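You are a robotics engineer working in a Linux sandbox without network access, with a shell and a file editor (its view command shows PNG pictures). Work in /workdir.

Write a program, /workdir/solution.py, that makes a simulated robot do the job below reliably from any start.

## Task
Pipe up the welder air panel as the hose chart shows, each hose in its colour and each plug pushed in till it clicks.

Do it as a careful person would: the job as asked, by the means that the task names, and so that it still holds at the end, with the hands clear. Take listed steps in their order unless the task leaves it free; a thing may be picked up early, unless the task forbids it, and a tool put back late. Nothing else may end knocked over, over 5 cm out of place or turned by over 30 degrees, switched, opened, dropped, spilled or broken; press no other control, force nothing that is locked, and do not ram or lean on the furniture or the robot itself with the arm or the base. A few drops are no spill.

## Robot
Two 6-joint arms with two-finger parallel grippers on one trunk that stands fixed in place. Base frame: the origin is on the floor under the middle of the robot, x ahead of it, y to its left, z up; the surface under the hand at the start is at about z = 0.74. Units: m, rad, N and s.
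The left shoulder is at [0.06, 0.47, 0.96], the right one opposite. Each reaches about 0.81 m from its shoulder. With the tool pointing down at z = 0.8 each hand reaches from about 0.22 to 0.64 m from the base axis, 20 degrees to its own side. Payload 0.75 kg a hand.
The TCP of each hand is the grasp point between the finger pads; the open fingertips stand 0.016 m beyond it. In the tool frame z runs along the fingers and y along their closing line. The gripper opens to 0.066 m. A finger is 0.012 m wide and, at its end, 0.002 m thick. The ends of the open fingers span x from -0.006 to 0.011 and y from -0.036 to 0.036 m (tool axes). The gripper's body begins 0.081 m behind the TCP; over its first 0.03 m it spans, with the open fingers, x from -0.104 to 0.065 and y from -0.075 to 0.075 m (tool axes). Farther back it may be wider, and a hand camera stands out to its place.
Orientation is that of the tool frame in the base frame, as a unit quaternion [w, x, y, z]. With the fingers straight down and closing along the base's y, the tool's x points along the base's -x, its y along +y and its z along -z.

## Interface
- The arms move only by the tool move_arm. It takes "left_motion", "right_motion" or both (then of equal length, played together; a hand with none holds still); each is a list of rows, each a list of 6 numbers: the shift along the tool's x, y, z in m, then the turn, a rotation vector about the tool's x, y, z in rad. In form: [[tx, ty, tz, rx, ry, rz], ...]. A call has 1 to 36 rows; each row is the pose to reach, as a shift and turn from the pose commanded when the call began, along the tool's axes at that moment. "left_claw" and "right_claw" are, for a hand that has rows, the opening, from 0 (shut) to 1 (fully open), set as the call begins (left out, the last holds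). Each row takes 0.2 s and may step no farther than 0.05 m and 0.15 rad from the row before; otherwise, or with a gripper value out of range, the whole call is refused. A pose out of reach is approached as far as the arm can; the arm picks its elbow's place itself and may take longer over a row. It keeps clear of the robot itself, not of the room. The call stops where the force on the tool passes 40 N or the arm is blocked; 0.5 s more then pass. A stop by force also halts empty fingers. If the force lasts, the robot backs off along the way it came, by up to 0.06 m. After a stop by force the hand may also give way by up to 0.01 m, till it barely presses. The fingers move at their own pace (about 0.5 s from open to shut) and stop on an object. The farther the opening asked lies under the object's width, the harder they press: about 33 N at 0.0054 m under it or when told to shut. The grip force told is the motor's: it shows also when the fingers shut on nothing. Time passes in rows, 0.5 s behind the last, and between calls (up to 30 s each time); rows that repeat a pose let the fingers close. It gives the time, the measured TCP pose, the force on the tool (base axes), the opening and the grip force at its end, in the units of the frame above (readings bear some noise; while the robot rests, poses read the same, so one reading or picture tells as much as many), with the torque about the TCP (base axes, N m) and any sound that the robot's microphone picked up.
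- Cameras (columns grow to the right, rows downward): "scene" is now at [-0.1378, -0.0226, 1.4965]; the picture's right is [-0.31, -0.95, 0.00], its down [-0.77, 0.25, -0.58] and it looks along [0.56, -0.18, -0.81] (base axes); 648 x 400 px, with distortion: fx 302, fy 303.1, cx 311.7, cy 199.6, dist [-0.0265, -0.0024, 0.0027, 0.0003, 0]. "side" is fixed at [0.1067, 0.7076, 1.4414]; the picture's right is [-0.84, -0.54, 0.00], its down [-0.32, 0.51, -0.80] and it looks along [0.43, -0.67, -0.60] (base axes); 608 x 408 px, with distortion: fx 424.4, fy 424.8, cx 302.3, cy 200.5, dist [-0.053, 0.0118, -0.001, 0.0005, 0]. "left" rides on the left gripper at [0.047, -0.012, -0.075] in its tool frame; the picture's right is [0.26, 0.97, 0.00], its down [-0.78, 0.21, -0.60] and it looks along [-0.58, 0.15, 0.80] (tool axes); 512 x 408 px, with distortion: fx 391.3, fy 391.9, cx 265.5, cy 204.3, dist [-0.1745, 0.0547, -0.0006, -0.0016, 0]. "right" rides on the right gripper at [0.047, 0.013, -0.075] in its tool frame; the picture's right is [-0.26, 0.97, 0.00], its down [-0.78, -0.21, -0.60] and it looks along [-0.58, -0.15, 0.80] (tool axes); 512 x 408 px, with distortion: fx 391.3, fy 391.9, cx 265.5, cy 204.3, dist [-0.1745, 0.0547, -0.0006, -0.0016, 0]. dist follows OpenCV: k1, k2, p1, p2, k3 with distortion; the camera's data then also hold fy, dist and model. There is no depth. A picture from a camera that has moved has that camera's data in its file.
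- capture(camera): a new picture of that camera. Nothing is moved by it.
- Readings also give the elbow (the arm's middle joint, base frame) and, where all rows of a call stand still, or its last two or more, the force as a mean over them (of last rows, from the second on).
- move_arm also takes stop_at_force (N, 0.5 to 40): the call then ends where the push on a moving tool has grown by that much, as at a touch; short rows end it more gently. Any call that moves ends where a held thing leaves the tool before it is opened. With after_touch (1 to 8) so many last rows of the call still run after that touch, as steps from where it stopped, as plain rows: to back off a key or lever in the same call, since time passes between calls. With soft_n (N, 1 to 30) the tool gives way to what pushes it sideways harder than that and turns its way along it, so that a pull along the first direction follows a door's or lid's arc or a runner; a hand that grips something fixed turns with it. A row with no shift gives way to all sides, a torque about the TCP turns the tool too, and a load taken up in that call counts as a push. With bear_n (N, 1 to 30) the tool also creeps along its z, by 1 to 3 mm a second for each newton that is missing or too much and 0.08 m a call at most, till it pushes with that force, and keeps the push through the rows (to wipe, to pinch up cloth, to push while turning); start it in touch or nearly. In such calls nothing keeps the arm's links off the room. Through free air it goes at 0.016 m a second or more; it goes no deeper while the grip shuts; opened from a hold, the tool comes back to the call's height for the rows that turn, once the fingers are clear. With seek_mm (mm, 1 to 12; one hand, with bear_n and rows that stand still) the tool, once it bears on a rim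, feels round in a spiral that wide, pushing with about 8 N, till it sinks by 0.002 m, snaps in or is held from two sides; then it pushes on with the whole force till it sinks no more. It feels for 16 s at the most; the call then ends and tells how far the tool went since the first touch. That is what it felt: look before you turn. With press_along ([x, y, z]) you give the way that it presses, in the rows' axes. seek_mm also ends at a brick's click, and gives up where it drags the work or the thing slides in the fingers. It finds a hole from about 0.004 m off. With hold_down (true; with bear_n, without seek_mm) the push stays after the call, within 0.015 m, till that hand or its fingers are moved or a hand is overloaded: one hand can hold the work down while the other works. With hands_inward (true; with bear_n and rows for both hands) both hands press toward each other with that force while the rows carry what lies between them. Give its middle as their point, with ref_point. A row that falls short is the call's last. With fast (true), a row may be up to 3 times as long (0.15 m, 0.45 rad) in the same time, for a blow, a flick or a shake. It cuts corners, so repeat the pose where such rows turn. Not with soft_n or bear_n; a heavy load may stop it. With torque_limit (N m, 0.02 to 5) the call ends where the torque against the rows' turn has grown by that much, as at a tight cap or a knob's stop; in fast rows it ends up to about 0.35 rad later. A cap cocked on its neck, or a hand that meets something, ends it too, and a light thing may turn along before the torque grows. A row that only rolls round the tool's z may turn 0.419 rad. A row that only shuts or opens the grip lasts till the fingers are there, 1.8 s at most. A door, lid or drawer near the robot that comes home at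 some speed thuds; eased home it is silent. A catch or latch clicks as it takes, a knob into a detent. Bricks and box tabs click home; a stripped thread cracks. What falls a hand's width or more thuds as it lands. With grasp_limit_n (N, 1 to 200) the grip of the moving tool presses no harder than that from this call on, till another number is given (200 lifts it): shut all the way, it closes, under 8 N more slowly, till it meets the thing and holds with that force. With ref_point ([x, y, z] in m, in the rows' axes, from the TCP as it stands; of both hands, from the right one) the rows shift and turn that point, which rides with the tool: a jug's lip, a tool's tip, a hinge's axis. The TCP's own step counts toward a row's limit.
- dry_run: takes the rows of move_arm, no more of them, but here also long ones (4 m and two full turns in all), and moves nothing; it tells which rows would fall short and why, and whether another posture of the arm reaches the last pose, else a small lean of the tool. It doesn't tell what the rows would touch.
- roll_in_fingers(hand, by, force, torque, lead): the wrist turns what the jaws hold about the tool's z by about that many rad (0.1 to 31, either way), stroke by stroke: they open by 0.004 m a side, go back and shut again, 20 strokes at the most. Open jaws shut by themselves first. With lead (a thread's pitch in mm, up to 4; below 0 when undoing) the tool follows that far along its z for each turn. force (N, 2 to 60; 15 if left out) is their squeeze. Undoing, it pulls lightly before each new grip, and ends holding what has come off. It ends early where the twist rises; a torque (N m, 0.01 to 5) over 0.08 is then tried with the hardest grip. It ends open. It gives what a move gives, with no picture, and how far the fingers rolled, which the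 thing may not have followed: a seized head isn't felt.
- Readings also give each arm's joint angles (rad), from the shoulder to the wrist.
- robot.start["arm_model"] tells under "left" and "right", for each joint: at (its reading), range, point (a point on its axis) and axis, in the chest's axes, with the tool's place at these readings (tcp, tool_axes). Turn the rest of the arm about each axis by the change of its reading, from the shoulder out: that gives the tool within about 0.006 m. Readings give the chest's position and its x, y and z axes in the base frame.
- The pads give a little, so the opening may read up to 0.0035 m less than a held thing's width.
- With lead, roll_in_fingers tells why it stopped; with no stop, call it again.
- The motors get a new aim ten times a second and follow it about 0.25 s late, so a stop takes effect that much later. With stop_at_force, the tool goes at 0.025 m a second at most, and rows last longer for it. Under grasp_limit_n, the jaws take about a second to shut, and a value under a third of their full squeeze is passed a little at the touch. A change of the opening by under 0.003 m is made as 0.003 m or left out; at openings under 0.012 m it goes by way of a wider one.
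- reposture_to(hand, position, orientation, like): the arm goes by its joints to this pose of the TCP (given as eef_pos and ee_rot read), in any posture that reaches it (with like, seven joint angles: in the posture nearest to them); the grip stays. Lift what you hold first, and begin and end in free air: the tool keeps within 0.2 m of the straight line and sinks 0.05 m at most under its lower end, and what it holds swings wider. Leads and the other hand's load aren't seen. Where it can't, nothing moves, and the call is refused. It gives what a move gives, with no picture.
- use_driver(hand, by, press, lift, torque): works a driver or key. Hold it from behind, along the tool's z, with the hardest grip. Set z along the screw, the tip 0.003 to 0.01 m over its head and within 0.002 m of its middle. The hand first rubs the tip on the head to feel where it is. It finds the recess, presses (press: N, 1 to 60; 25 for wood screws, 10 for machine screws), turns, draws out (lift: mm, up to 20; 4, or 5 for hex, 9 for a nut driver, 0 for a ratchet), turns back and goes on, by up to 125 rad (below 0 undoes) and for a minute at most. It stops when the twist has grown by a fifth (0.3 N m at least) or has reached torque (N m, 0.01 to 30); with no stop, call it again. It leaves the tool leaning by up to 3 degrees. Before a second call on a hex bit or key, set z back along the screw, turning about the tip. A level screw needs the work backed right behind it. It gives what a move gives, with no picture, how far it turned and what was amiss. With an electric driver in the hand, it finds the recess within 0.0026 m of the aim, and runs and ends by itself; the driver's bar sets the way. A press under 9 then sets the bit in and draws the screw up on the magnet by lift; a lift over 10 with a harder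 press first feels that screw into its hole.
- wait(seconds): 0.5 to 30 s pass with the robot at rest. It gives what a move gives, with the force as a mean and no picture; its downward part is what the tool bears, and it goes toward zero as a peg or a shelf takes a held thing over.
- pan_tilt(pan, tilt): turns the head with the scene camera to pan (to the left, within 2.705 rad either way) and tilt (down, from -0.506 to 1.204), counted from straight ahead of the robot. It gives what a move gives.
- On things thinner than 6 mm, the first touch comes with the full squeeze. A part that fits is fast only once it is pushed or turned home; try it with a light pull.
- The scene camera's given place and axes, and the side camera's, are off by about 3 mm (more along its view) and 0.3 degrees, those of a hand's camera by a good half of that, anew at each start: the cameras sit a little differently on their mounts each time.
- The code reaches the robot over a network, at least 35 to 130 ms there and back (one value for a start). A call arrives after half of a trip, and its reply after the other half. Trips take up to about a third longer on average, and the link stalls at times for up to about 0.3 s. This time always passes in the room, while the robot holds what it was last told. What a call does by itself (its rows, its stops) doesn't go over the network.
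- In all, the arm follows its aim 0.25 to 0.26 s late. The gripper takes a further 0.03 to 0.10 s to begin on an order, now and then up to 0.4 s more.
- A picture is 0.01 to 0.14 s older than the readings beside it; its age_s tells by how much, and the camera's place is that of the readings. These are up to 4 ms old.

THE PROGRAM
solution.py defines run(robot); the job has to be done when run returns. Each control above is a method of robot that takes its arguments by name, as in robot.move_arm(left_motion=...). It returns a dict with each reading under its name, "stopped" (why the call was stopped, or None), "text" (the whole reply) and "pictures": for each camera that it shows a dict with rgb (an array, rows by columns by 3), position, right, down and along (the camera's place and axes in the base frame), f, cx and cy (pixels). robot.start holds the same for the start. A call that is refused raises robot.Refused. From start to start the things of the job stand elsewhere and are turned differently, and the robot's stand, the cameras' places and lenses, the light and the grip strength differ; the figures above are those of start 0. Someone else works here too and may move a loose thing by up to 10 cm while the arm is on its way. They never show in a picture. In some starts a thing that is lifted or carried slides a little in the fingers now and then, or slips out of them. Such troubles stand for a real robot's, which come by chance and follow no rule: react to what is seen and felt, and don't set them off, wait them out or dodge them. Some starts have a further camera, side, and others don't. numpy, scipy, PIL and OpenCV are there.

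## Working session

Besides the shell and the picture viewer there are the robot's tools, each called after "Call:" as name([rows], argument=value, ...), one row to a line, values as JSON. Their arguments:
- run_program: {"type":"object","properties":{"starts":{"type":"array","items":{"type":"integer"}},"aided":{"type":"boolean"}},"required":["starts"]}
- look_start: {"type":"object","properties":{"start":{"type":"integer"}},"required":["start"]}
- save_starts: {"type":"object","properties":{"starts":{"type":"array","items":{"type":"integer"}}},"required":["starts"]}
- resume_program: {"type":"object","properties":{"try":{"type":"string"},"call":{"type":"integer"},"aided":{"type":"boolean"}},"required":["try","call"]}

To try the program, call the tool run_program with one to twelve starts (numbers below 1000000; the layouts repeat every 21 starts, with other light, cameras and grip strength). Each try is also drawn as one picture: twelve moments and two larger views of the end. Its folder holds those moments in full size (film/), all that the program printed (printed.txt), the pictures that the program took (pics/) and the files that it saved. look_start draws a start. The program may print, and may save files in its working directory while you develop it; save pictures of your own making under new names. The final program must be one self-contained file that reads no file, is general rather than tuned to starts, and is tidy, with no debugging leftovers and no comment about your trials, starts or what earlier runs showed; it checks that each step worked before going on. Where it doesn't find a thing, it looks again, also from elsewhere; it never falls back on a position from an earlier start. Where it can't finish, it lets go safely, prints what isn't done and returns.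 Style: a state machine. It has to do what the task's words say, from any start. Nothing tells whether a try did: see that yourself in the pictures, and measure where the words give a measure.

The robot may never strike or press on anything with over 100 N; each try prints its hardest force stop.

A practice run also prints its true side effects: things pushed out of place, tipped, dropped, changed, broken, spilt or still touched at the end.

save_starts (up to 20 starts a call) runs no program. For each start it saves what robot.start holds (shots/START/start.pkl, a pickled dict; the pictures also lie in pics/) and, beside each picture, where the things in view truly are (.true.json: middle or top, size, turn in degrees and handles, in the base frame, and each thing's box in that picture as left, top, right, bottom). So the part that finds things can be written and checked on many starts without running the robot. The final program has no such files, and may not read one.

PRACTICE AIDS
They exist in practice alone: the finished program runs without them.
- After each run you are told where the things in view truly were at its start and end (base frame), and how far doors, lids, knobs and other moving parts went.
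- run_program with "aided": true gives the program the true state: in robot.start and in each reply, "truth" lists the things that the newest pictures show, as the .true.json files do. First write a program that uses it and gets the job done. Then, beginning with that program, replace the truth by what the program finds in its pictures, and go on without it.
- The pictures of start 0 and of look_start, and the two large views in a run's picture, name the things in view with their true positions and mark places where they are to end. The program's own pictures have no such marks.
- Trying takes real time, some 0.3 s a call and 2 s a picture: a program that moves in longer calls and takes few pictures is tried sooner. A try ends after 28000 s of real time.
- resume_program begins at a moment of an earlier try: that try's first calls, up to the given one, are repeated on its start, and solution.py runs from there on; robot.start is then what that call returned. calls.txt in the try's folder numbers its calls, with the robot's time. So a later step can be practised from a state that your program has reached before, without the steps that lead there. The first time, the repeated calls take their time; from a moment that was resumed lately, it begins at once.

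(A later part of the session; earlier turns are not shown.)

```bash
cd /workdir/dev; awk '/ t=559 /,/ t=685 /' ../runs/022_start108/trace.txt | cut -c1-190 | grep -v 'push tip' | head -90; cat ../src/b_plug.py
```

```text
GRASP black6 t=559 #365 l b1 tilt 0.65 roll 0.00 skew 0.0 open 27 cost 0.2 at [-128 95 7]/-8/1 s0.84 land [-48 163 8]/30/0 s0.00 over 0
    move l [407 97 771] err [-2.1 0.8 -5.5] F [-5 8 5] gap 26.7 q [0.99 0.67 1.80 -1.13 0.56 1.93]
    feel err [-0.2 1.1 0.6] z 765.9 F [-6 7 5]
    feel err [0.4 -0.3 -0.1] z 762.0 F [-6 7 3]
    feel err [-0.4 -0.2 0.4] z 760.5 F [-7 9 6]
    feel err [-0.7 -1.8 1.9] z 760.5 F [-9 10 8]
    feel err [-1.0 -2.7 3.4] z 760.3 F [-14 9 13]
    grip gap 15.0 force 32.9
CARRY black6 t=567 #373 
    move l [487 56 808] err [-2.3 2.6 -7.0] F [-8 11 3] gap 15.0 q [0.92 0.82 1.31 -0.72 0.80 1.49]
  #375 look rings [6] held [2.5 -0.8 -0.3] pitch -0.3 yaw -0.6 s 0.78 tip [-33.3 -4.9 -2.8]
ALIGN black6 t=569 #375 roll 0.00
    move l [499 59 806] err [-2.5 2.2 -6.8] F [-9 11 3] gap 15.0 q [0.89 0.84 1.27 -0.71 0.81 1.47]
  #379 look rings [4, 6] held [2.5 -0.8 -1.1] pitch 0.3 yaw -1.2 s 0.73 tip [-10.5 -1.7 -0.9]
INSERT black6 t=575 #382 
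PUSH black6 t=579 #387 
RELEASE black6 t=584 #390 
    move l [532 62 801] err [-0.0 0.1 -0.2] F [5 -7 4] gap 15.0 q [0.84 0.91 1.14 -0.66 0.83 1.36]
    grip gap 24.0 force 0.1
    move l [512 62 880] err [-2.3 0.2 -8.6] F [-1 2 -6] gap 24.0 q [0.87 0.75 1.18 -0.58 0.94 1.28]
CHOOSE  t=588 #393 
FIND black6 t=588 #393 
    move l [426 79 952] err [1.8 1.4 -4.9] F [11 -10 -0] gap 66.0 q [0.73 0.50 1.27 0.24 1.20 0.93]
  #395 look rings [4, 5, 6, 7] 
      NOTE port 6 black depth -4.1 s0.72
      *6 black [-16 63 50]/1/-0 s0.72  
CHOOSE  t=590 #395 
PLAN black6 t=590 #395 
APPROACH black6 t=590 #395 
    move l [503 61 833] err [-3.3 2.2 -6.9] F [-8 10 4] gap 39.0 q [0.89 0.79 1.27 -0.67 0.85 1.42]
  #397 look rings [4, 6] 
      NOTE port 6 black none
    move l [485 61 908] err [-3.3 -0.6 -8.1] F [0 1 -5] gap 39.0 q [0.92 0.65 1.27 -0.61 0.97 1.33]
CHOOSE  t=596 #398 
FIND black5 t=596 #398 
    move l [400 123 912] err [0.6 -1.0 -4.0] F [9 -10 -2] gap 66.0 q [0.78 0.52 1.34 0.04 1.33 0.86]
  #400 look rings [2, 3, 4, 5, 6] 
       4 yellow [-132 291 8]/10/-1 s0.87  
      *5 black [-31 174 7]/24/-0 s0.97  
CHOOSE  t=598 #400 
PLAN black5 t=598 #400 
APPROACH black5 t=598 #400 
    move l [487 156 788] err [-3.3 2.6 -5.2] F [-7 6 4] gap 39.0 q [0.87 0.78 1.53 -0.94 0.94 2.04]
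  #402 look rings [2, 3, 4] 
      *5 black [-29 173 7]/23/1 s0.74  
GRASP black5 t=604 #402 l b1 tilt 0.75 roll 0.00 skew 0.0 open 27 cost 1.2 at [-29 173 7]/23/1 s0.74 land [-28 57 8]/-8/0 s0.00 over 0
    move l [505 162 769] err [-2.5 1.6 -6.3] F [-7 8 4] gap 27.0 q [0.83 0.84 1.49 -0.99 0.89 2.04]
    feel err [-0.3 0.3 0.5] z 764.6 F [-5 4 4]
    feel err [-0.0 0.9 -0.0] z 761.2 F [-7 7 4]
    feel err [0.6 -1.0 -0.3] z 759.2 F [-8 8 4]
    feel err [0.6 -0.8 1.3] z 759.3 F [-6 7 5]
    feel err [-0.4 -1.1 2.0] z 758.5 F [-8 6 6]
    feel err [-0.2 -2.4 2.8] z 758.3 F [-10 4 10]
    grip gap 15.0 force 33.3
CARRY black5 t=612 #411 
    move l [486 111 807] err [-2.0 3.8 -7.2] F [-7 7 4] gap 15.0 q [0.87 0.70 1.62 -1.07 0.66 1.83]
  #413 look rings [5, 7] held [0.2 -0.7 -0.8] pitch 1.3 yaw -0.9 s 0.77 tip [-30.6 -3.2 -1.3]
ALIGN black5 t=615 #413 roll 0.00
    move l [497 113 803] err [-1.5 1.5 -7.5] F [-6 8 4] gap 15.0 q [0.86 0.73 1.59 -1.11 0.67 1.86]
  #417 look rings [3, 5] held [1.1 -0.7 -1.9] pitch 2.6 yaw -1.7 s 0.74 tip [-11.3 -1.0 -1.4]
INSERT black5 t=621 #420 
PUSH black5 t=625 #425 
    #428 move_arm  heard: snap | stopped in row 5 (left hand): the force on the tool passed its limit at 40 N (the readings are from after the stop); the commanded pose is now the measured o
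RELEASE black5 t=629 #428 
    move l [532 116 800] err [-0.1 0.0 0.0] F [-4 4 2] gap 15.0 q [0.80 0.78 1.46 -1.02 0.67 1.69]
    grip gap 24.0 force 0.0
    #431 reposture_to  
    move l [509 115 880] err [-1.6 0.5 -1.9] F [-0 0 -6] gap 24.0 q [0.84 0.58 1.52 -0.87 0.76 1.53]
CHOOSE  t=633 #432 
FIND black6 t=633 #432 
    move l [416 76 913] err [-0.4 2.1 -1.8] F [-11 9 -2] gap 66.0 q [0.77 0.60 1.19 0.16 1.30 0.71]
  #434 look rings [4, 6, 7] 
    move l [393 76 913] err [-0.5 -0.2 -0.4] F [10 -11 -0] gap 66.0 q [0.85 0.50 1.35 0.06 1.18 1.50]
  #436 look rings [1, 2, 3, 4] 
    move l [402 60 913] err [-0.7 1.0 -1.0] F [-11 9 -2] gap 66.0 q [0.80 0.66 1.08 0.19 1.42 0.23]
  #438 look rings [6, 7, 12] 
    move l [286 37 912] err [0.4 0.7 -0.9] F [7 -12 -1] gap 66.0 q [1.07 0.51 1.33 0.04 1.34 1.22]
  #440 look rings [2, 3, 4, 6, 7] 
    move l [329 144 912] err [0.8 -0.9 0.6] F [8 -9 -0] gap 66.0 q [0.87 0.30 1.66 0.04 1.22 1.56]
  #442 look rings [0, 1, 2, 3] 
       1 red [-53 413 7]/-26/0 s0.87  
       2 red [-75 368 8]/-26/-1 s0.93  
       0 blue [-138 440 8]/29/-23 s0.75  
       4 yellow [-131 291 8]/8/1 s0.87  
       7 yellow [-136 309 7]/0/1 s0.83  
    move l [322 -21 910] err [-1.8 1.7 -2.2] F [-10 12 -2] gap 66.0 q [0.98 0.64 1.14 0.31 1.24 0.58]
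  #444 look rings [7, 12] 
    move l [433 209 912] err [0.3 0.2 -0.6] F [10 -7 -1] gap 66.0 q [0.59 0.40 1.51 0.04 1.27 0.59]
  #446 look rings [1, 2, 3, 4] 
       1 red [-53 412 8]/-29/1 s0.70  
# ---------------------------------------------------------------- the plugs

def probe_table():
    """Points on and beside a plug as (along, lean, spread, sideways, part).

    A point lies at along + lean * c + spread * |c| on the axis, c being the cotangent of the
    angle between the axis and the line of sight.
    """
    rows = []
    for side in (-6, -3, 0, 3, 6):
        height = np.sqrt(64 - side ** 2)
        rows += [(-17.5 * (1 - f), height * f, -height * (1 - f), side, 0) for f in (0.1, 0.37, 0.63, 0.9)]
        rows += [(along, height, 0, side, 1) for along in (2, 5.5, 9)]
    for sign in (-1, 1):
        rows += [(along, 0, 0, 10 * sign, 2) for along in (-16, -11, -6, -1)]
        rows += [(along, 0, -3, 7.3 * sign, 3) for along in (-20.5, -24)]
        rows += [(along, 0, -3, 1.2 * sign, 4) for along in (-22, -26, -30)]
    rows = np.array(rows)
    return rows[:, :4].T * MM, rows[:, 4] == np.arange(5)[:, None]


PROBES, PROBE_PARTS = probe_table()

# A plug's radius along its axis, its rims as (along, radius, way out, kind, degrees between points),
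# and the stations at which its flanks are sought.
PROFILE = MM * np.array([[-34, -26.1, -26, -18.1, -18, -17, 11.5, 12, 12.1, 20, 22, 25, 27, 28],
                         [3, 3, 3.6, 5, 7, 8, 8, 7.6, 2.8, 2.8, 3.2, 3.1, 2.2, 0]])
RIMS = ((0, 8, 1, "seam", 9), (-17.4, 7.7, -1, "coloured", 10), (11.8, 7.8, 1, "steel", 12),
        (-18, 5.05, 1, "crease", 18), (-26, 3.5, 1, "crease", 24))
FLANKS = np.array([-30, -27.5, -24.5, -22, -19.5, -15, -12.5, -10, -7.5, -5, -2.5, 2, 4.5, 7, 9.5, 15, 22.5])


def plug_score(view, colour, seams, axes):
    """For each pose, how well the picture shows a plug there: 1 is a perfect match."""
    sight = unit(seams - view.eye)
    cosine = np.clip((sight * axes).sum(-1, keepdims=True), -0.95, 0.95)
    cot = cosine / np.sqrt(1 - cosine ** 2)
    along = PROBES[0] + PROBES[1] * cot + PROBES[2] * np.abs(cot)
    sideways = unit(np.cross(sight, axes))
    pixels = view.project(seams[:, None] + along[..., None] * axes[:, None] + PROBES[3][:, None] * sideways[:, None])
    seen = view.visible(pixels).astype(np.float32)
    values = sample(view.colour(colour), pixels)
    if colour == "black":
        sleeve = np.maximum(np.median(values[:, PROBE_PARTS[0]], axis=1, keepdims=True), 0.68)
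        values = np.clip((values - sleeve + 0.22) / 0.18, 0, 1)
    unseen = np.array([0.4, 0.6, 0.2, 0.2, 0.7], np.float32)
    share = ((values * seen) @ PROBE_PARTS.T + ((1 - seen) @ PROBE_PARTS.T) * unseen) / PROBE_PARTS.sum(1)
    return share @ [1.0, -0.6, -0.6, -0.25, 0.3] - 0.3


def climb(view, colour, build, values, spans, rounds=4):
    """Searches the parameters of build(values) -> (seams, axes) for the best plug_score."""
    draws = np.random.default_rng(0).uniform(-1, 1, (rounds, 300, len(values)))
    draws[:, 0] = 0
    for k in range(rounds):
        trials = values + draws[k] * spans * 0.55 ** k
        scores = plug_score(view, colour, *build(trials))
        values = trials[scores.argmax()]
    seams, axes = build(values[None])
    return Plug(colour, seams[0], axes[0], scores.max())


def pierces(starts, ways, sign):
    """Whether rays in a plug's own axes meet its body, ahead of their starts (sign 1) or behind (-1)."""
    steps = sign * np.arange(1, 50) * MM
    points = starts[:, None] + steps[:, None] * ways[:, None]
    radii = np.interp(points[..., 0], *PROFILE, left=0, right=0)
    return (np.hypot(points[..., 1], points[..., 2]) < radii - 0.15 * MM).any(1)


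def outline(plug, eye):
    """The edges of a plug that the eye sees.

    Gives points in the plug's own axes, the way across the edge at each, and whether its colour ends there.
    """
    eye = (eye - plug.seam) @ upright(plug.axis)
    forward, near = np.array([1.0, 0, 0]), unit(eye * [0, 1, 1])
    sideways = np.cross(forward, near)
    rows = []
    for along, radius, way, kind, step in RIMS:
        angles = np.radians(np.arange(-180, 180, step))[:, None]
        radial = np.cos(angles) * near + np.sin(angles) * sideways
        points = MM * (along * forward + radius * radial)
        across = unit(np.cross(np.cross(forward, radial), points - eye))
        across *= way * np.sign(across[:, :1])
        rows += [(point, out, kind) for point, out in zip(points, across) if abs(out[0]) > 0.15]
    for along in FLANKS * MM:
        radius = np.interp(along, *PROFILE)
        cosine = min(radius / np.hypot(*eye[1:]), 1)
        for sign in (-1, 1):
            out = cosine * near + sign * np.sqrt(1 - cosine ** 2) * sideways
            rows.append((along * forward + radius * out, out, "coloured" if along < 0 else "steel"))
    ball = (TIP - 3 * MM) * forward
    ahead = unit(np.cross(sideways, ball - eye))
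    for angle in np.radians(np.arange(-75, 76, 15)):
        out = np.cos(angle) * ahead * np.sign(ahead[0]) + np.sin(angle) * sideways
        rows.append((ball + 3 * MM * out, out, "steel"))
    points, across, kinds = (np.array(column) for column in zip(*rows))
    beside = points + 0.5 * MM * across * np.isin(kinds, ("coloured", "steel"))[:, None]
    sight = unit(points - eye)
    free = ~pierces(beside, sight, 1) | np.isin(kinds, ("seam", "crease"))
    kept = free & ~pierces(beside, sight, -1)
    return points[kept], across[kept], np.isin(kinds[kept], ("coloured", "seam"))


def fit_plug(view, plug, axes, middle, slack, reaches=(2.5, 1.8, 1.2, 0.8)):
    """Fits a plug's outline to the picture's edges; its score tells the share of them that is found.

    The plug is expected at middle, pointing along the first of axes; slack tells how far off it may
    be along the three axes and in its turn about the second and third.
    """
    def build(values):
        return Plug(plug.colour, middle + axes @ values[:3], axes @ heading(values[4], values[3]))

    local = axes.T @ plug.axis
    values = np.append(axes.T @ (plug.seam - middle), [np.arcsin(local[2]), np.arctan2(local[1], local[0])])
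    pixel = np.linalg.norm(plug.seam - view.eye) / view.focal[0]
    for reach in reaches:
        now = build(values)
        body, across, coloured = outline(now, view.eye)
        frame = pose(upright(now.axis), now.seam)
        starts = view.project(place(frame, body))
        normals = unit(view.project(place(frame, body + MM * across)) - starts)
        span = reach * MM / pixel + 1
        steps = np.arange(-span - 2, span + 2.01, 0.5)
        pixels = starts[:, None] + steps[:, None] * normals[:, None]
        rgb = ndimage.gaussian_filter1d(sample(view.smooth, pixels), 1.4, axis=1, order=1)
        strength = np.linalg.norm(rgb, axis=2)
        share = sample(view.colour(plug.colour), pixels)
        drop = np.clip(np.roll(share, 4, 1) - np.roll(share, -4, 1), 0, 0.5) * 2
        strength[coloured] *= (0.1 + drop)[coloured]
        best = (strength * np.exp(-0.5 * (steps / span) ** 2))[:, 4:-4].argmax(1) + 4
        rows = np.arange(len(body))
        peak = strength[rows[:, None], best[:, None] + np.arange(-2, 3)] ** 2
        offsets = steps[best] + 0.5 * (peak @ np.arange(-2, 3)) / (peak.sum(1) + 1e-12)
        seen = view.visible(starts) & view.visible(starts + 3 * normals)
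        weights = seen * np.minimum(strength[rows, best] / np.where(coloured, 0.02, 0.012), 1)

        def misses(trial):
            moved = build(trial)
            spin = turn(np.cross(now.axis, moved.axis)) @ frame[:3, :3]
            return ((view.project(moved.seam + body @ spin.T) - starts) * normals).sum(1) - offsets

        slopes, first = jacobian(misses, values), values
        for _ in range(6):
            miss = slopes @ (values - first) - offsets
            trust = weights / (1 + (miss / (0.5 + 0.2 * reach * MM / pixel)) ** 2) ** 2
            pull = 1 / np.array(slack) ** 2 / (1 + (values / slack / 2) ** 2)
            values = values - np.linalg.solve((slopes.T * trust) @ slopes + np.diag(pull),
                                              slopes.T @ (trust * miss) + pull * values)
    plug = build(values)
    plug.score = np.sum(np.sqrt(weights) / (1 + (miss / (0.8 + 0.15 * MM / pixel)) ** 4)) / max(seen.sum(), 30)
    return plug


def fit_held(view, expected):
    """The plug between the fingers, in tool axes; expected is about where it should be."""
    guess, axes = expected.moved(view.tool), view.tool[:3, :3] @ expected.axes()
    starts = [guess]
    for pitch in np.radians(np.arange(-27, 28, 9)):
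        def build(trials):
            return guess.seam + trials @ axes.T, np.tile(axes @ heading(0, pitch), (len(trials), 1))

        starts.append(climb(view, expected.colour, build, np.zeros(3), [10 * MM, 3 * MM, 6 * MM]))
    for _ in range(3):
        fits = [fit_plug(view, start, axes, guess.seam, [5 * MM, 1.5 * MM, 3 * MM, 0.15, 0.02]) for start in starts]
        best = max(fits, key=lambda plug: plug.score - 0.15 * np.linalg.norm(plug.axis - guess.axis))
        if best.score > 0.76:
            break
        sight = unit(best.seam - view.eye)
        starts = [best] + [Plug(best.colour, best.seam + depth * MM * sight, turn(pitch * axes[:, 1]) @ best.axis)
                           for depth in (-8, -3, 3, 8) for pitch in (-0.1, 0, 0.1)]
    return best.moved(np.linalg.inv(view.tool))


def sleeve_spots(view, colour, panel):
    """Points over the bench that are well inside a patch of this colour, as the middle of a sleeve is."""
    inside = cv2.morphologyEx((view.colour(colour) > 0.5).astype(np.uint8), cv2.MORPH_CLOSE, np.ones((3, 3), np.uint8))
    depth = cv2.distanceTransform(inside, cv2.DIST_L2, 5) * view.open
    grid = np.mgrid[-0.42:-0.005:4 * MM, -0.76:0.76:4 * MM, -PORT_HEIGHT:0].reshape(3, -1).T
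    spots = place(panel.frame, grid + PLUG_RADIUS * UP)
    distances = np.linalg.norm(spots - view.eye, axis=1)
    thickness = sample(depth, view.project(spots)) * distances / view.focal[0]
    return spots[(thickness > 3.5 * MM) & (distances < 0.6)]


def fit_lying(view, plug):
    """Fits a plug that is expected to lie on the bench about here; its score is for edges and colours together."""
    middle = np.append(plug.seam[:2], REST_Z)
    plug = fit_plug(view, plug, upright(unit(plug.axis * [1, 1, 0])), middle, [0.02, 0.02, 1.5 * MM, 0.06, 0.3])
    plug.score = 0.65 * plug.score + 0.35 * plug_score(view, plug.colour, plug.seam[None], plug.axis[None])[0]
    return plug


def refit(view, plug):
    """The best fit close to a guess."""
    shifts = MM * np.array([(0, 0, 0), (-4, 0, 0), (4, 0, 0), (0, -3, 0), (0, 3, 0), (-3, 0, 4), (3, 0, 4)])
    fits = [fit_lying(view, plug.moved(pose(position=shift))) for shift in shifts @ upright(plug.axis).T]
    return max(fits, key=lambda fit: fit.score)


def guess_plugs(view, colour, panel):
    """Rough poses of plugs on the bench, from the patches of their colour."""
    spots, yaws = sleeve_spots(view, colour, panel), np.radians(np.arange(0, 360, 15))
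    if len(spots) == 0:
        return
    scores = np.array([plug_score(view, colour, spots - SLEEVE_END / 2 * axis, axis[None]) for axis in heading(yaws)])
    for _ in range(14):
        way, best = np.unravel_index(scores.argmax(), scores.shape)
        if scores[way, best] < 0.15:
            return
        ground, ray = spots[best], unit(spots[best] - view.eye)
        scores[np.ix_(np.cos(yaws - yaws[way]) > 0, np.linalg.norm(spots - ground, axis=1) < 13 * MM)] = 0

        def build(trials):
            axes = heading(trials[:, 3], trials[:, 4])
            middles = ground + np.outer(trials[:, 2] / ray[2], ray) + trials[:, :2] @ np.eye(3)[:2]
            return middles - SLEEVE_END / 2 * axes, axes

        for spans in ([4 * MM, 4 * MM, 0, 0.25, 0], [4 * MM, 4 * MM, 9 * MM, 0.25, 0.2]):
            yield climb(view, colour, build, np.array([0, 0, 0, yaws[way], 0]), spans)


def distinct(plugs, likeness):
    """The plugs, best first, without those that lie in the place of a better one and point at least this much alike."""
    kept = []
    for plug in sorted(plugs, key=lambda plug: -plug.score):
        if all(np.linalg.norm(plug.at(-9 * MM) - other.at(-9 * MM)) > 13 * MM or plug.axis @ other.axis < likeness
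               for other in kept):
            kept.append(plug)
    return kept


def find_plugs(view, colour, panel, hints=()):
    """The loose plugs of this colour that the picture shows, the surest first; hints are where some were before.

    A plug counts for more, the better a hose is seen to run from its boot.
    """
    plugs = [fit_lying(view, guess) for guess in guess_plugs(view, colour, panel) if guess.score > 0.25]
    plugs += [refit(view, hint) for hint in hints if view.visible(view.project(hint.seam))]
    plugs = distinct([plug for plug in plugs if plug.score > 0.42], 0.5)
    plugs = [refit(view, plug) if plug.score < 0.72 else plug for plug in plugs]
    for plug in plugs:
        strand = trace_hose([view], plug, 0.048)
        plug.score += np.clip(np.mean((strand[:, 4] - 0.45) * view.visible(view.project(strand[:, :3]))) / 2, -0.1, 0.08)
    return [plug for plug in distinct(plugs, -1) if plug.score > (0.6 if colour == "black" else 0.55)
            and panel.local(np.array([plug.at(TIP), plug.at(-0.04)]))[:, 0].max() < 14 * MM]


def find_in_port(view, colour, panel, port):
    """The plug of this colour that sticks in a port, however deep, or None."""
    home, axes = panel.seated(colour, port), panel.frame[:3, :3]
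    if not view.visible(view.project(home.seam)):
        return None

    def build(trials):
        return home.seam + trials @ axes.T, np.tile(home.axis, (len(trials), 1))

    guess = climb(view, colour, build, np.array([-4 * MM, 0, 0]), [9 * MM, 4 * MM, 2 * MM])
    plug = max((fit_plug(view, start, axes, home.seam, [0.01, 3 * MM, 1.5 * MM, 0.03, 0.03]) for start in (guess, home)),
               key=lambda fit: fit.score)
    depth, sideways, rise = (plug.seam - home.seam) @ axes
    plausible = -SEATED_DEPTH < depth < 4 * MM and np.hypot(sideways, rise) < 3.5 * MM
    tinted = colour == "black" or plug_score(view, colour, plug.seam[None], plug.axis[None])[0] > 0.25
    return plug if plausible and tinted and plug.score > 0.5 else None


def ridge(views, colour, points, yaws):
    """How well the pictures show a hose that runs through each of these points with its heading."""
    offsets = np.array([0, 1.5, -1.5, 6.5, -6.5])[:, None, None] * MM * heading(yaws + np.pi / 2)
    total, count = 0.0015, 0.01
    for view in views:
        pixels = view.project(points + offsets)
        shades, seen = sample(view.colour(colour), pixels), view.visible(pixels[0])
        total, count = total + seen * (shades[:3].mean(0) - 0.4 * shades[3:].sum(0)), count + seen
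    return total / count


def trace_hose(views, plug, length):
    """Follows the hose this far from a plug's boot, over the bench or sagging from a port.

    Gives a row for each step: the point, the heading toward the plug, and how well the hose shows there.
    """
    start, floor = plug.at(BOOT_END), TABLE_Z + HOSE_RADIUS
    rise = start[2] - floor
    reach, climbs = 0.2 if rise > 0.027 else 0.04, (0, -2, 2) if len(views) > 1 else (0,)
    bends, climbs = np.array(list(itertools.product((0, -0.06, 0.06, -0.14, 0.14, -0.24, 0.24, -0.36, 0.36), climbs))).T
    sags = np.diff(rise * np.maximum(1 - (np.arange(length / HOSE_STEP + 0.5) * HOSE_STEP / reach) ** 2, 0))
    paths, scores = np.array([[[*start, np.arctan2(plug.axis[1], plug.axis[0]), 1]]]), np.zeros(1)
    for sag, stiffness in zip(sags, np.interp(np.arange(len(sags)) * HOSE_STEP, (0.1, 0.14), (9, 2))):
        yaws = (paths[:, -1, 3, None] + bends).ravel()
        points = np.repeat(paths[:, -1, :3], len(bends), axis=0) - HOSE_STEP * heading(yaws)
        points[:, 2] = np.maximum(points[:, 2] + sag + np.tile(climbs * MM, len(paths)), floor)
        shown = ridge(views, plug.colour, points, yaws)
        trials = (scores[:, None] - stiffness * bends ** 2 - 0.04 * climbs ** 2).ravel() + shown
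        order = np.argsort(-trials)
        cells = np.round(np.column_stack([points[order] / [2 * MM, 2 * MM, 4 * MM], yaws[order] / 0.1]))
        kept = order[np.sort(np.unique(cells, axis=0, return_index=True)[1])[:300]]
        rows = np.column_stack([points, yaws, shown])[kept]
        paths, scores = np.concatenate([paths[kept // len(bends)], rows[:, None]], axis=1), trials[kept]
    return paths[0, 1:]


def find_strands(views, panel, centre, colours):
    """Spots low over the bench around centre at which all pictures that show them have a hose of one of these colours."""
    grid = np.mgrid[-0.14:0.06:4 * MM, -0.1:0.1:4 * MM, HOSE_RADIUS:0.018:5 * MM].reshape(3, -1).T
    spots = grid + np.append(centre[:2], TABLE_Z)
    shown, agreed = np.zeros(len(spots), bool), {colour: np.ones(len(spots), bool) for colour in colours}
    for view in views:
        pixels = view.project(spots)
        behind = view.eye + (spots - view.eye) * (view.eye[2] - TABLE_Z) / np.maximum(view.eye[2] - spots[:, 2:], MM)
        seen = view.visible(pixels) & (panel.local(behind)[:, 0] < -8 * MM)
        shown |= seen
        tinted = np.max([view.colour(colour) for colour in COLOURS if colour != "black"], axis=0)
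        shadows = ndimage.maximum_filter(tinted, int(14 * MM * view.focal[0] / np.linalg.norm(view.eye - centre)))
        for colour in colours:
            shade = view.colour(colour) - (0.06 + shadows if colour == "black" else 0)
            agreed[colour] &= ~seen | (sample(ndimage.maximum_filter(shade, 3), pixels) > 0.6)
    return spots[shown & (sum(agreed.values()) > 0)]


def find_stray(view, colour, panel):
    """Where the picture shows a hose of this colour on the bench to the panel's sides, as rows of point and heading."""
    corners = itertools.product((0, PANEL_DEPTH), (-PANEL_END, PANEL_END), (-PORT_HEIGHT, PANEL_TOP - PORT_HEIGHT))
    view = copy.deepcopy(view)
    view.hide(place(panel.frame, list(corners)), 2)
    grid = np.mgrid[-0.3:0.26:2 * MM, -BENCH_END:BENCH_END:2 * MM, -PORT_HEIGHT:0].reshape(3, -1).T
    spots = place(panel.frame, grid[np.abs(grid[:, 1]) > PANEL_END] + HOSE_RADIUS * UP)
    spots = spots[sample(view.colour(colour) * view.open, view.project(spots)) > 0.6]
    yaws = np.radians(np.arange(0, 180, 12))
    shown = np.array([np.min([ridge([view], colour, spots + along * MM * heading(yaw), np.full(len(spots), yaw))
                              for along in (-8, -4, 0, 4, 8)], axis=0) for yaw in yaws])
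    rows = []
    while shown.max(initial=0) > 0.62:
        way, best = np.unravel_index(shown.argmax(), shown.shape)
        rows.append([*spots[best], yaws[way]])
        shown[:, np.linalg.norm(spots - spots[best], axis=1) < 12 * MM] = 0
    return np.reshape(rows, (-1, 4))
```

```bash
cd /workdir/dev; cat ../src/a_base.py; cat lib.py; cat f1.py; cat tail.py
```

```text
"""Pipes up the welder air panel as its hose chart shows.

The head camera finds the panel and reads the chart. The hand cameras find the plugs, and the
blue rings of the ports serve to calibrate each arm's joint readings while it works.
"""
import contextlib
import copy
import enum
import functools
import itertools
import typing

import cv2
import numpy as np
from scipy import ndimage
from scipy.linalg import block_diag
from scipy.optimize import linear_sum_assignment
from scipy.spatial.distance import cdist
from scipy.spatial.transform import Rotation

MM = 0.001
AHEAD, LEFT, UP = np.eye(3)
HANDS = ("left", "right")
COLOURS = ("red", "blue", "yellow", "green", "black")

# The bench and the panel's make: ports per block from left to right, and their spacing.
TABLE_Z = 0.74
BLOCKS = (2, 3, 1, 4, 1, 3, 2)
PORT_PITCH, BLOCK_PITCH, PORT_HEIGHT = 42 * MM, 54 * MM, 50 * MM
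RING_RADIUS, RING_INSIDE = 10.5 * MM, 6.05 * MM
# How high and deep the panel is, and how far it and the bench reach to each side of its middle.
PANEL_TOP, PANEL_DEPTH, PANEL_END, BENCH_END = 0.14, 0.08, 0.4, 0.7

# A plug, along its axis from the seam between the coloured sleeve and the steel barrel.
PLUG_RADIUS = 8 * MM
BOOT_END, SLEEVE_END, BARREL_END, TIP = -26 * MM, -18 * MM, 12 * MM, 28 * MM
REST_Z, SEATED_DEPTH = TABLE_Z + PLUG_RADIUS, TIP - BARREL_END

# A hose's length from seam to seam, its radius, and the step in which it is traced.
HOSE_LENGTH, HOSE_RADIUS, HOSE_STEP = 0.4, 3 * MM, 6 * MM

# The hull of one finger in tool axes, with y counted outward from its pad.
FINGER = MM * np.array([[7, 0, 17], [7, 1.5, 17], [-3, 0, 16.5], [-22, 5, -50], [-22, 30, -50],
                        [20, 30, -50], [15, 3, -50]])
FULL_OPENING = 66 * MM

# How many setbacks it takes until a plug is given up, and how many seconds until the whole job is.
PATIENCE, TIME_ALLOWED = 22, 3600


class Trouble(Exception):
    """A step did not work out."""


# ---------------------------------------------------------------- geometry

def unit(v):
    return v / np.maximum(np.linalg.norm(v, axis=-1, keepdims=True), 1e-12)


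def turn(vector):
    return cv2.Rodrigues(np.array(vector, float))[0]


def turn_vector(matrix):
    return Rotation.from_matrix(matrix).as_rotvec()


def pose(rotation=np.eye(3), position=(0, 0, 0)):
    result = np.eye(4)
    result[:3, :3], result[:3, 3] = rotation, position
    return result


def place(frame, points):
    return np.asarray(points, float) @ frame[:3, :3].T + frame[:3, 3]


def shifted(frame, shift):
    return pose(frame[:3, :3], frame[:3, 3] + shift)


def between(first, second, share):
    spin = turn_vector(first[:3, :3].T @ second[:3, :3])
    return pose(first[:3, :3] @ turn(spin * share), first[:3, 3] + share * (second - first)[:3, 3])


def heading(yaw, pitch=0.0):
    yaw, pitch = np.broadcast_arrays(yaw, pitch)
    return np.stack([np.cos(yaw) * np.cos(pitch), np.sin(yaw) * np.cos(pitch), np.sin(pitch)], -1)


def upright(axis):
    """The axes (forward, left, up) of a thing that points along axis."""
    left = unit(np.cross(UP, axis))
    return np.column_stack([axis, left, np.cross(axis, left)])


def sample(image, pixels):
    """Bilinear samples of an image at pixels of any shape (..., 2)."""
    flat = pixels.reshape(-1, 2).astype(np.float32)
    count = len(flat)
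    grid = np.resize(flat, (count // 512 + 1, 512, 2))
    values = cv2.remap(image, grid, None, cv2.INTER_LINEAR, borderMode=cv2.BORDER_REPLICATE)
    return values.reshape((-1,) + image.shape[2:])[:count].reshape(pixels.shape[:-1] + image.shape[2:])


class Plug:
    """Where a plug is: its seam and the way that it points."""

    def __init__(self, colour, seam, axis, score=0.0):
        self.colour, self.seam, self.axis, self.score = colour, np.array(seam), unit(np.array(axis)), score

    def at(self, along):
        return self.seam + along * self.axis

    def axes(self):
        """Its axes (forward, left, up), with left as near to y as can be."""
        up = unit(np.cross(self.axis, [0, 1, 0]))
        return np.column_stack([self.axis, np.cross(up, self.axis), up])

    def moved(self, frame):
        return Plug(self.colour, place(frame, self.seam), frame[:3, :3] @ self.axis, self.score)

    def hulls(self):
        """Corners of three convex bodies that make it up: the nipple, the body and the boot."""
        angles = np.arange(8) * np.pi / 4
        circle = np.column_stack([np.cos(angles), np.sin(angles)]) @ upright(self.axis)[:, 1:].T
        parts = ((BARREL_END, TIP, 3.5 * MM), (SLEEVE_END, BARREL_END, 8.5 * MM), (-45 * MM, SLEEVE_END, 5 * MM))
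        return [np.vstack([self.at(first) + radius * circle, self.at(last) + radius * circle])
                for first, last, radius in parts]


class Panel:
    """The row of ports; its frame has x into the ports, y to the left and z up."""

    STEPS = [step for size in BLOCKS for step in [BLOCK_PITCH] + [PORT_PITCH] * (size - 1)]
    SIDEWAYS = np.cumsum(STEPS).mean() - np.cumsum(STEPS)

    def __init__(self, x, y, yaw, z):
        self.frame = pose(turn(UP * yaw), (x, y, z))
        self.inward, self.left = self.frame[:3, 0], self.frame[:3, 1]
        self.middle = self.frame[:3, 3]
        self.ports = self.middle + self.SIDEWAYS[:, None] * self.left

    def local(self, points):
        return (points - self.middle) @ self.frame[:3, :3]

    def depth(self, plug, port):
        """How deep the plug's tip is in this port; below 0 if it is anywhere else."""
        depth, *beside = self.local(plug.at(TIP)) - self.local(self.ports[port])
        return depth if np.hypot(*beside) < 5 * MM else -np.inf

    def seated(self, colour, port):
        """The plug as it sits when it is home in this port."""
        return Plug(colour, self.ports[port] - BARREL_END * self.inward, self.inward)


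# ---------------------------------------------------------------- pictures

class View:
    """A picture, its camera, and per colour a map of how much each pixel has it."""

    def __init__(self, picture):
        self.rgb = np.asarray(picture["rgb"], np.float32) / 255
        self.smooth = cv2.GaussianBlur(self.rgb, (0, 0), 0.6)
        axes = np.column_stack([picture["right"], picture["down"], picture["along"]])
        self.frame = pose(Rotation.from_matrix(axes).as_matrix(), picture["position"])
        self.focal = np.array([picture["f"], picture.get("fy", picture["f"])], float)
        self.centre = np.array([picture["cx"], picture["cy"]], float)
        self.lens = np.array(picture.get("dist", np.zeros(5)), float)
        self.size = np.array(self.rgb.shape[1::-1])
        self.open = np.ones(self.rgb.shape[:2], np.float32)
        self.open[[0, 1, -2, -1]] = self.open[:, [0, 1, -2, -1]] = 0
        self.maps = {}

    @property
    def eye(self):
        return self.frame[:3, 3]

    def distort(self, x, y):
        k1, k2, p1, p2, k3 = self.lens
        r2 = np.minimum(x * x + y * y, 2.0)
        scale = 1 + r2 * (k1 + r2 * (k2 + r2 * k3))
        return (x * scale + 2 * p1 * x * y + p2 * (r2 + 2 * x * x),
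                y * scale + p1 * (r2 + 2 * y * y) + 2 * p2 * x * y)

    def project(self, points, frame=None):
        frame = self.frame if frame is None else frame
        seen = (points - frame[:3, 3]) @ frame[:3, :3]
        depth = np.maximum(seen[..., 2], 1e-3)
        x, y = np.clip(seen[..., 0] / depth, -3, 3), np.clip(seen[..., 1] / depth, -3, 3)
        return np.stack(self.distort(x, y), -1) * self.focal + self.centre

    def rays(self, pixels):
        wanted = (np.asarray(pixels, float) - self.centre) / self.focal
        ideal = wanted.copy()
        for _ in range(8):
            ideal += wanted - np.stack(self.distort(ideal[..., 0], ideal[..., 1]), -1)
        return unit(np.concatenate([ideal, np.ones_like(ideal[..., :1])], -1)) @ self.frame[:3, :3].T

    def on_plane(self, pixels, point, normal):
        rays = self.rays(pixels)
        return self.eye + rays * (((point - self.eye) @ normal) / (rays @ normal))[..., None]

    def visible(self, pixels):
        return sample(self.open, pixels) > 0.99

    def hide(self, points, margin):
        """Blanks out the convex body with these corners, grown by margin pixels."""
        pairs = np.array(list(itertools.combinations(points, 2)))
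        edges = pairs[:, :1] + np.linspace(0, 1, 9)[:, None] * (pairs[:, 1:] - pairs[:, :1])
        hull = cv2.convexHull(self.project(edges.reshape(-1, 3)).astype(np.int32))
        cv2.fillConvexPoly(self.open, hull, 0)
        cv2.polylines(self.open, [hull], True, 0, 2 * margin + 1)

    def colour(self, name):
        """From 0 to 1, how surely each pixel has this hose colour."""
        if name not in self.maps:
            self.maps[name] = np.clip(self.blackness() if name == "black" else self.tint(name), 0, 1).astype(np.float32)
        return self.maps[name]

    def tint(self, name):
        red, green, blue = np.moveaxis(self.smooth, -1, 0)
        lead, low, high = {"red": (red - np.maximum(green, blue), 0.22, 0.52),
                           "blue": (blue - np.maximum(red, green), 0.12, 0.38),
                           "green": (green - np.maximum(red, blue), 0.08, 0.32),
                           "yellow": (np.minimum(red, green) - blue, 0.22, 0.43)}[name]
        return (lead / (self.smooth.max(-1) + 0.03) - low) / (high - low)

    def blackness(self):
        """Dark and grey, unlike a shadow, which has the bench's hue; thin highlights are smoothed over."""
        level = self.smooth.mean(-1)
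        hue = self.smooth / (level[..., None] + 0.03)
        hue -= hue.mean(-1, keepdims=True)
        grey = np.median(hue[level < np.percentile(level, 12)], axis=0)
        tinge = np.linalg.norm(cv2.GaussianBlur(hue, (0, 0), 1.0) - grey, axis=-1)
        width = 1 + 2 * int(1.5 * MM * self.focal[0] / max(self.eye[2] - TABLE_Z, 0.1))
        level = cv2.morphologyEx(level, cv2.MORPH_OPEN, cv2.getStructuringElement(cv2.MORPH_ELLIPSE, (width, width)))
        return (1 - level / np.percentile(level, 88) - 2 * np.maximum(tinge - 0.03, 0)) / 0.9


import sys,glob,pickle,time,json
sys.path.insert(0,'/workdir/dev')
import importlib.util
open('/workdir/dev/_core.py','w').write(''.join(open(f).read() for f in sorted(glob.glob('/workdir/src/[a-z]_*.py'))))
from _core import *
from mont import mont
np.set_printoptions(precision=4,suppress=True,linewidth=170)
def loadlog(d): return pickle.load(open(('/workdir/runs/'+d if '/' not in d else d)+'/log.pkl','rb'))
def pic(entry,c=None):
    ps=entry[2]['pictures']; c=c or list(ps)[0]; p=dict(ps[c])
    p['rgb']=cv2.imdecode(np.frombuffer(p['rgb'],np.uint8),1); return p
class Fake:
    def __init__(s,start): s.start=start
def bgr(view): return np.ascontiguousarray((view.rgb[...,::-1]*255).astype(np.uint8))
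def draw(im,view,plug,k=1,text=None):
    pts,_,c=outline(plug,view.eye); pts=place(pose(upright(plug.axis),plug.seam),pts)
    for u,cc in zip(view.project(pts),c): cv2.circle(im,tuple(np.round(((u+.5)*k-.5)*8).astype(int)),8,(255,0,255) if cc else (255,255,0),-1,cv2.LINE_AA,3)
    cv2.putText(im,text or '%.2f'%plug.score,tuple((view.project(plug.seam)*k+[15,0]).astype(int)),0,0.5,(0,0,255),1)
def tplugs(truth):
    out=[]
    for t in truth:
        if 'plug' in t['name']:
            a=heading(np.radians(t['yaw']+90),np.radians(90-t['tilt'])); out.append(Plug(t['name'].split()[0],np.array(t['centre'])-0.001*a,a))
    return out
def views(run):
    V=pickle.load(open('/workdir/runs/%s/views.pkl'%run,'rb'))
    class D(dict):
        def __getitem__(s,i):
            import copy; v=copy.copy(dict.__getitem__(s,i)); v.rgb=v.rgb.astype(np.float32)/255; v.smooth=cv2.GaussianBlur(v.rgb,(0,0),0.6); v.open=v.open.astype(np.float32); v.maps={}; return v
    return D(V)
def crop(view,centre,half=(70,95),k=3):
    c=np.round(centre).astype(int); im=(np.clip(view.rgb[...,::-1]*1.3,0,1)**0.75*255).astype(np.uint8)
    im=cv2.copyMakeBorder(im,200,200,200,200,0)[c[1]+200-half[1]:c[1]+200+half[1],c[0]+200-half[0]:c[0]+200+half[0]]
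    im=cv2.resize(im,None,fx=k,fy=k,interpolation=cv2.INTER_CUBIC); o=c-np.array(half)
    def dot(us,col,r=8):
        for u in np.reshape(us,(-1,2)): cv2.circle(im,tuple(np.round(((u-o+.5)*k-.5)*8).astype(int).tolist()),r,col,-1,cv2.LINE_AA,3)
    return im,dot

def overlay(v,p,half=(60,85),k=3,text=''):
    im,dot=crop(v,v.project(p.at(-0.004)),half,k); pts,_,cc=outline(p,v.eye); u=v.project(place(pose(upright(p.axis),p.seam),pts)); vis=v.visible(u)
    dot(u[vis&cc],(255,0,255),10); dot(u[vis&~cc],(255,255,0),10); dot(u[~vis],(0,0,255),6); cv2.putText(im,text,(3,16),0,0.55,(0,255,255),2); return im

def views(run):
    return pickle.load(open('/workdir/runs/%s/views.pkl'%run,'rb'))
_LOGS={}
def getview(run,i,hide=True):
    if run not in _LOGS: _LOGS[run]=(loadlog(run),views(run))
    L,V=_LOGS[run]; d=V[i]; v=View(pic(L[i])); v.frame,v.tool,v.rings=d['frame'],d['tool'],[]; panel=Panel(*d['panel'])
    for side in (-1,1): v.hide(place(v.tool,(FINGER+[0,d['gap']/2,0])*[1,side,1]),4)
    if hide:
        for c,p in d['seated']:
            for corners in panel.seated(c,p).hulls(): v.hide(corners,1)
    return v,panel,d
def noted(run,colour=None):
    import re
    out=[]; i=None
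    for l in open('/workdir/runs/%s/trace.txt'%run):
        m=re.match(r'\s+#(\d+) look',l)
        if m: i=int(m.group(1))
        m=re.match(r'\s+(\*?)(\d+) (\w+) \[(\S+) (\S+) (\S+)\]/(\S+)/(\S+) s(\S+)',l)
        if m and colour in (None,m.group(3)): out.append((i,m.group(3),np.array([float(m.group(k)) for k in (4,5,6)]),float(m.group(7)),float(m.group(8)),float(m.group(9))))
    return out
def asplug(panel,c,loc,yaw,pitch): return Plug(c,place(panel.frame,loc*MM-[0,0,PORT_HEIGHT]),heading(np.radians(yaw),np.radians(pitch)))
from lib import *
# f1.py cols run:look:colour ...
ims=[]
for a in sys.argv[2:]:
    run,i,col=a.split(':'); i=int(i); run=run if '_' in run else '020_start'+run
    v,panel,d=getview(run,i); t=time.time(); R=find_stray(v,col,panel); dt=time.time()-t
    im=bgr(v).copy(); im[v.open<0.5]=(im[v.open<0.5]*0.6).astype(np.uint8)
    for r in R:
        u=v.project(np.array([r[:3]-0.005*heading(r[3]),r[:3]+0.005*heading(r[3])])).astype(int); cv2.line(im,tuple(u[0].tolist()),tuple(u[1].tolist()),(0,255,0),2)
    print(a,len(R),'%.2fs'%dt, (panel.local(R[:,:3])[:,:2]*1000).round().astype(int).tolist()[:8] if len(R) else '')
    im=cv2.resize(im[::-1,::-1],None,fx=0.75,fy=0.75,interpolation=cv2.INTER_AREA); cv2.putText(im,a,(5,18),0,0.55,(255,0,255),2); ims.append(im)
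c=int(sys.argv[1])
while len(ims)%c: ims.append(ims[0]*0)
cv2.imwrite('/workdir/pics/a.png',np.vstack([np.hstack(ims[k:k+c]) for k in range(0,len(ims),c)]))


# ---- development recorder ----
import pickle as _pk, time as _tm, traceback as _tb
_inner_run = run
_LIMIT = LIMIT_PLACEHOLDER
_REC = None
def _n(v, k=1000, d=1): return '[' + ' '.join('%.*f' % (d, k * x) for x in np.ravel(v)) + ']'
def _show(p): return '%s %s yaw %.0f pitch %.0f s %.2f' % (p.colour, _n(p.seam), np.degrees(np.arctan2(p.axis[1], p.axis[0])), np.degrees(np.arcsin(p.axis[2])), p.score)
class _Rec:
    def __init__(s, robot):
        s._r = robot; s.start = robot.start; s.Refused = robot.Refused; s.log = []; s.clock = 0; s.views = {}; s.truth = []; s.job = None; s.f = None
        s._add('start', {}, robot.start)
    def _add(s, name, kw, r):
        d = {k: v for k, v in r.items() if k != 'pictures'}
        d['pictures'] = {c: {k: (v if k != 'rgb' else cv2.imencode('.png', v)[1].tobytes()) for k, v in p.items()} for c, p in r.get('pictures', {}).items()}
        s.log.append((name, kw, d)); s.clock = r.get('clock', s.clock)
        if name == 'capture': s.truth = [t for t in r.get('truth', []) if 'plug' in t['name']]
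    def __getattr__(s, name):
        f = getattr(s._r, name)
        def g(**kw):
            r = f(**kw); s._add(name, kw, r)
            ex = [l for l in r['text'].split(chr(10)) if not l.startswith(('clock', 'left_', 'right_', 'chest', 'head', 'taken', 'stops so far')) and 'allow a turn' not in l]
            if ex or name != 'move_arm' and kw.get('camera') not in HANDS: print('    #%d' % (len(s.log) - 1), name, kw.get('camera', ''), ' | '.join(ex))
            return r
        return g
def _true(p):
    T = [t for t in _REC.truth if np.linalg.norm(np.array(t['centre']) - p.seam) < 0.02]
    if not T: return ''
    t = min(T, key=lambda t: np.linalg.norm(np.array(t['centre']) - p.seam)); a = heading(np.radians(t['yaw'] + 90), np.radians(90 - t['tilt']))
    return ' TRUE d%s yaw %.0f pitch %.0f' % (_n(p.seam - np.array(t['centre']) + 0.001 * a), (t['yaw'] + 270) % 360 - 180, 90 - t['tilt'])
def _wrap(cls, name, after=None, before=None):
    f = getattr(cls, name)
    def g(self, *a, **k):
        if before:
            r = before(self, *a, **k)
            if r is not None: return r
        r = f(self, *a, **k)
        if after: after(self, r, *a, **k)
        return r
    setattr(cls, name, g)
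def _state(name):
    def b(j):
        _REC.job = j
        if name == 'choose' and (_LIMIT < 16 and sum(e.seated for e in j.ends) >= _LIMIT or _REC.clock > 85 * _LIMIT + 60): return State.FINISH
        p = j.way
        print('%s %s t=%.0f #%d' % (name.upper(), '%s%d' % (j.end.colour, j.end.port) if name != 'choose' and j.end else '', _REC.clock, len(_REC.log) - 1), ('%s b%d tilt %.2f roll %.2f skew %.1f open %.0f cost %.1f at %s%s' % (p.arm.hand[0], p.branch, p.tilt, p.roll, p.skew, p.opening * 1000, p.cost, _loc(p.target if p.leash and j.step is None else j.end.plug), (' leash %.0f' % (p.leash * 1000) if p.leash else '') + (' RECALLED' if j.end.recalled else '') + ('' if j.step is None else ' land %s over %d' % (_loc(j.step.landing), j.step.port is not None and (j.step.landing.seam - j.step.goal.seam)[1] * (j.end.partner.port - j.end.port) > 0)))) if name == 'grasp' else 'roll %.2f' % j.roll if name == 'align' else '')
    _wrap(Job, name, before=b)
def _loc(p): return '%s/%.0f/%.0f s%.2f' % (_n(_REC.job.panel.local(p.seam) + [0, 0, PORT_HEIGHT], d=0), np.degrees(np.arctan2(p.axis[1], p.axis[0])), np.degrees(np.arcsin(p.axis[2])), p.score)
for _s in State:
    if _s is not State.DONE: _state(_s.name.lower())
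def _moved(a, r, goals, **k):
    g = goals[-1]
    print('    move', a.hand[0], _n(g[:3, 3], d=0), 'err', _n((a.tool - g)[:3, 3]), 'F', _n(a.force, 1, 0), 'gap %.1f' % (a.gap * 1000), 'q', _n(a.joints, 1, 2))
_wrap(Arm, 'move', _moved)
def _gave(a, r, force, point): _REC.f = np.linalg.norm(force)
_wrap(Arm, 'give', _gave)
def _slid(a, r, goal, lead, pulse=False):
    if a.held is None: return print('    feel err', _n((a.tool - goal)[:3, 3]), 'z %.1f' % (1000 * a.tool[2, 3]), 'F', _n(a.force, 1, 0))
    print('    push tip', _n(_REC.job.tip_error()), 'F', _n(a.force, 1), 'gap %.1f' % (a.gap * 1000), 'f %s' % ('%.0f' % _REC.f if _REC.f is not None else '-')); _REC.f = None
_wrap(Arm, 'slide', _slid)
def _looked(a, v, hidden=()):
    j = _REC.job; i = len(_REC.log) - 1
    _REC.views[i] = dict(frame=v.frame, tool=v.tool, gap=a.gap, hand=a.hand, panel=a.calibration.state[:4].copy(), state=a.calibration.state.copy(), held=a.held and (a.held.colour, a.held.seam, a.held.axis, a.held.score), seated=[(e.colour, e.port) for e in j.ends if e.seated], end=j.end and (j.end.colour, j.end.port))
    print('  #%d look rings %s' % (i, [int(r) for r in v.rings]), '' if a.held is None else 'held %s pitch %.1f yaw %.1f s %.2f tip %s%s' % (_n(a.held.at(GRIP_STATION) - GRIP), np.degrees(np.arctan2(a.held.axis[2], -a.held.axis[0]) - j.way.tilt), np.degrees(a.held.axis[1]), a.held.score, _n(j.tip_error()), _true(a.held.moved(v.tool))))
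_wrap(Arm, 'look', _looked)
def _noted(j, r, view, colours=None):
    for e in j.ends:
        if e.__dict__.pop('_new', 0): print('      %s%d' % ('*' if e is j.end else ' ', e.port), e.colour, _loc(e.plug), 'SEATED' if e.seated else '', _true(e.plug))
_wrap(Job, 'note', _noted)
_wrap(End, 'see', lambda e, r, p: setattr(e, '_new', 1))
_wrap(Job, 'set_down', lambda j, r: print('    laid', _loc(j.end.plug)))
_wrap(Arm, 'grip', lambda a, r, o: print('    grip gap %.1f' % (a.gap * 1000), 'force', _REC.log[-1][2].get(a.hand + '_gripper_force')))
def _strayed(j, r):
    globals().get('_X', {})['spots'] = r
    if len(r): P = j.panel.local(r[:, :3]); print('      strays', len(r), 'from', _n(P.min(0)[:2], d=0), 'to', _n(P.max(0)[:2], d=0))
_wrap(Job, 'strays', _strayed)
_fip = find_in_port
def find_in_port(view, colour, panel, port):
    p = _fip(view, colour, panel, port)
    print('      NOTE port %d %s' % (port, colour), 'none' if p is None else 'depth %.1f s%.2f' % (1000 * (panel.depth(p, port) - SEATED_DEPTH), p.score))
    return p
EXTRA_PLACEHOLDER
def run(robot):
    import sys
    global _REC
    _REC = rec = _Rec(robot); t = _tm.time(); out = sys.stdout; sys.stdout = open('trace.txt', 'w'); np.set_printoptions(suppress=True, linewidth=200); err = ''
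    try:
        _inner_run(rec)
        rec.capture(camera='scene')
    except Exception:
        print(_tb.format_exc()); err = _tb.format_exc()[-300:]
    finally:
        _pk.dump(rec.log, open('log.pkl', 'wb')); _pk.dump(rec.views, open('views.pkl', 'wb')); sys.stdout.close(); sys.stdout = out
        print('NOT' if not all(e.seated for e in rec.job.ends) else 'ALL', 'seated', sum(e.seated for e in rec.job.ends), 'setbacks', sum(e.setbacks for e in rec.job.ends), 'clock %.0f real %.0f' % (rec.clock, _tm.time() - t), err)
```

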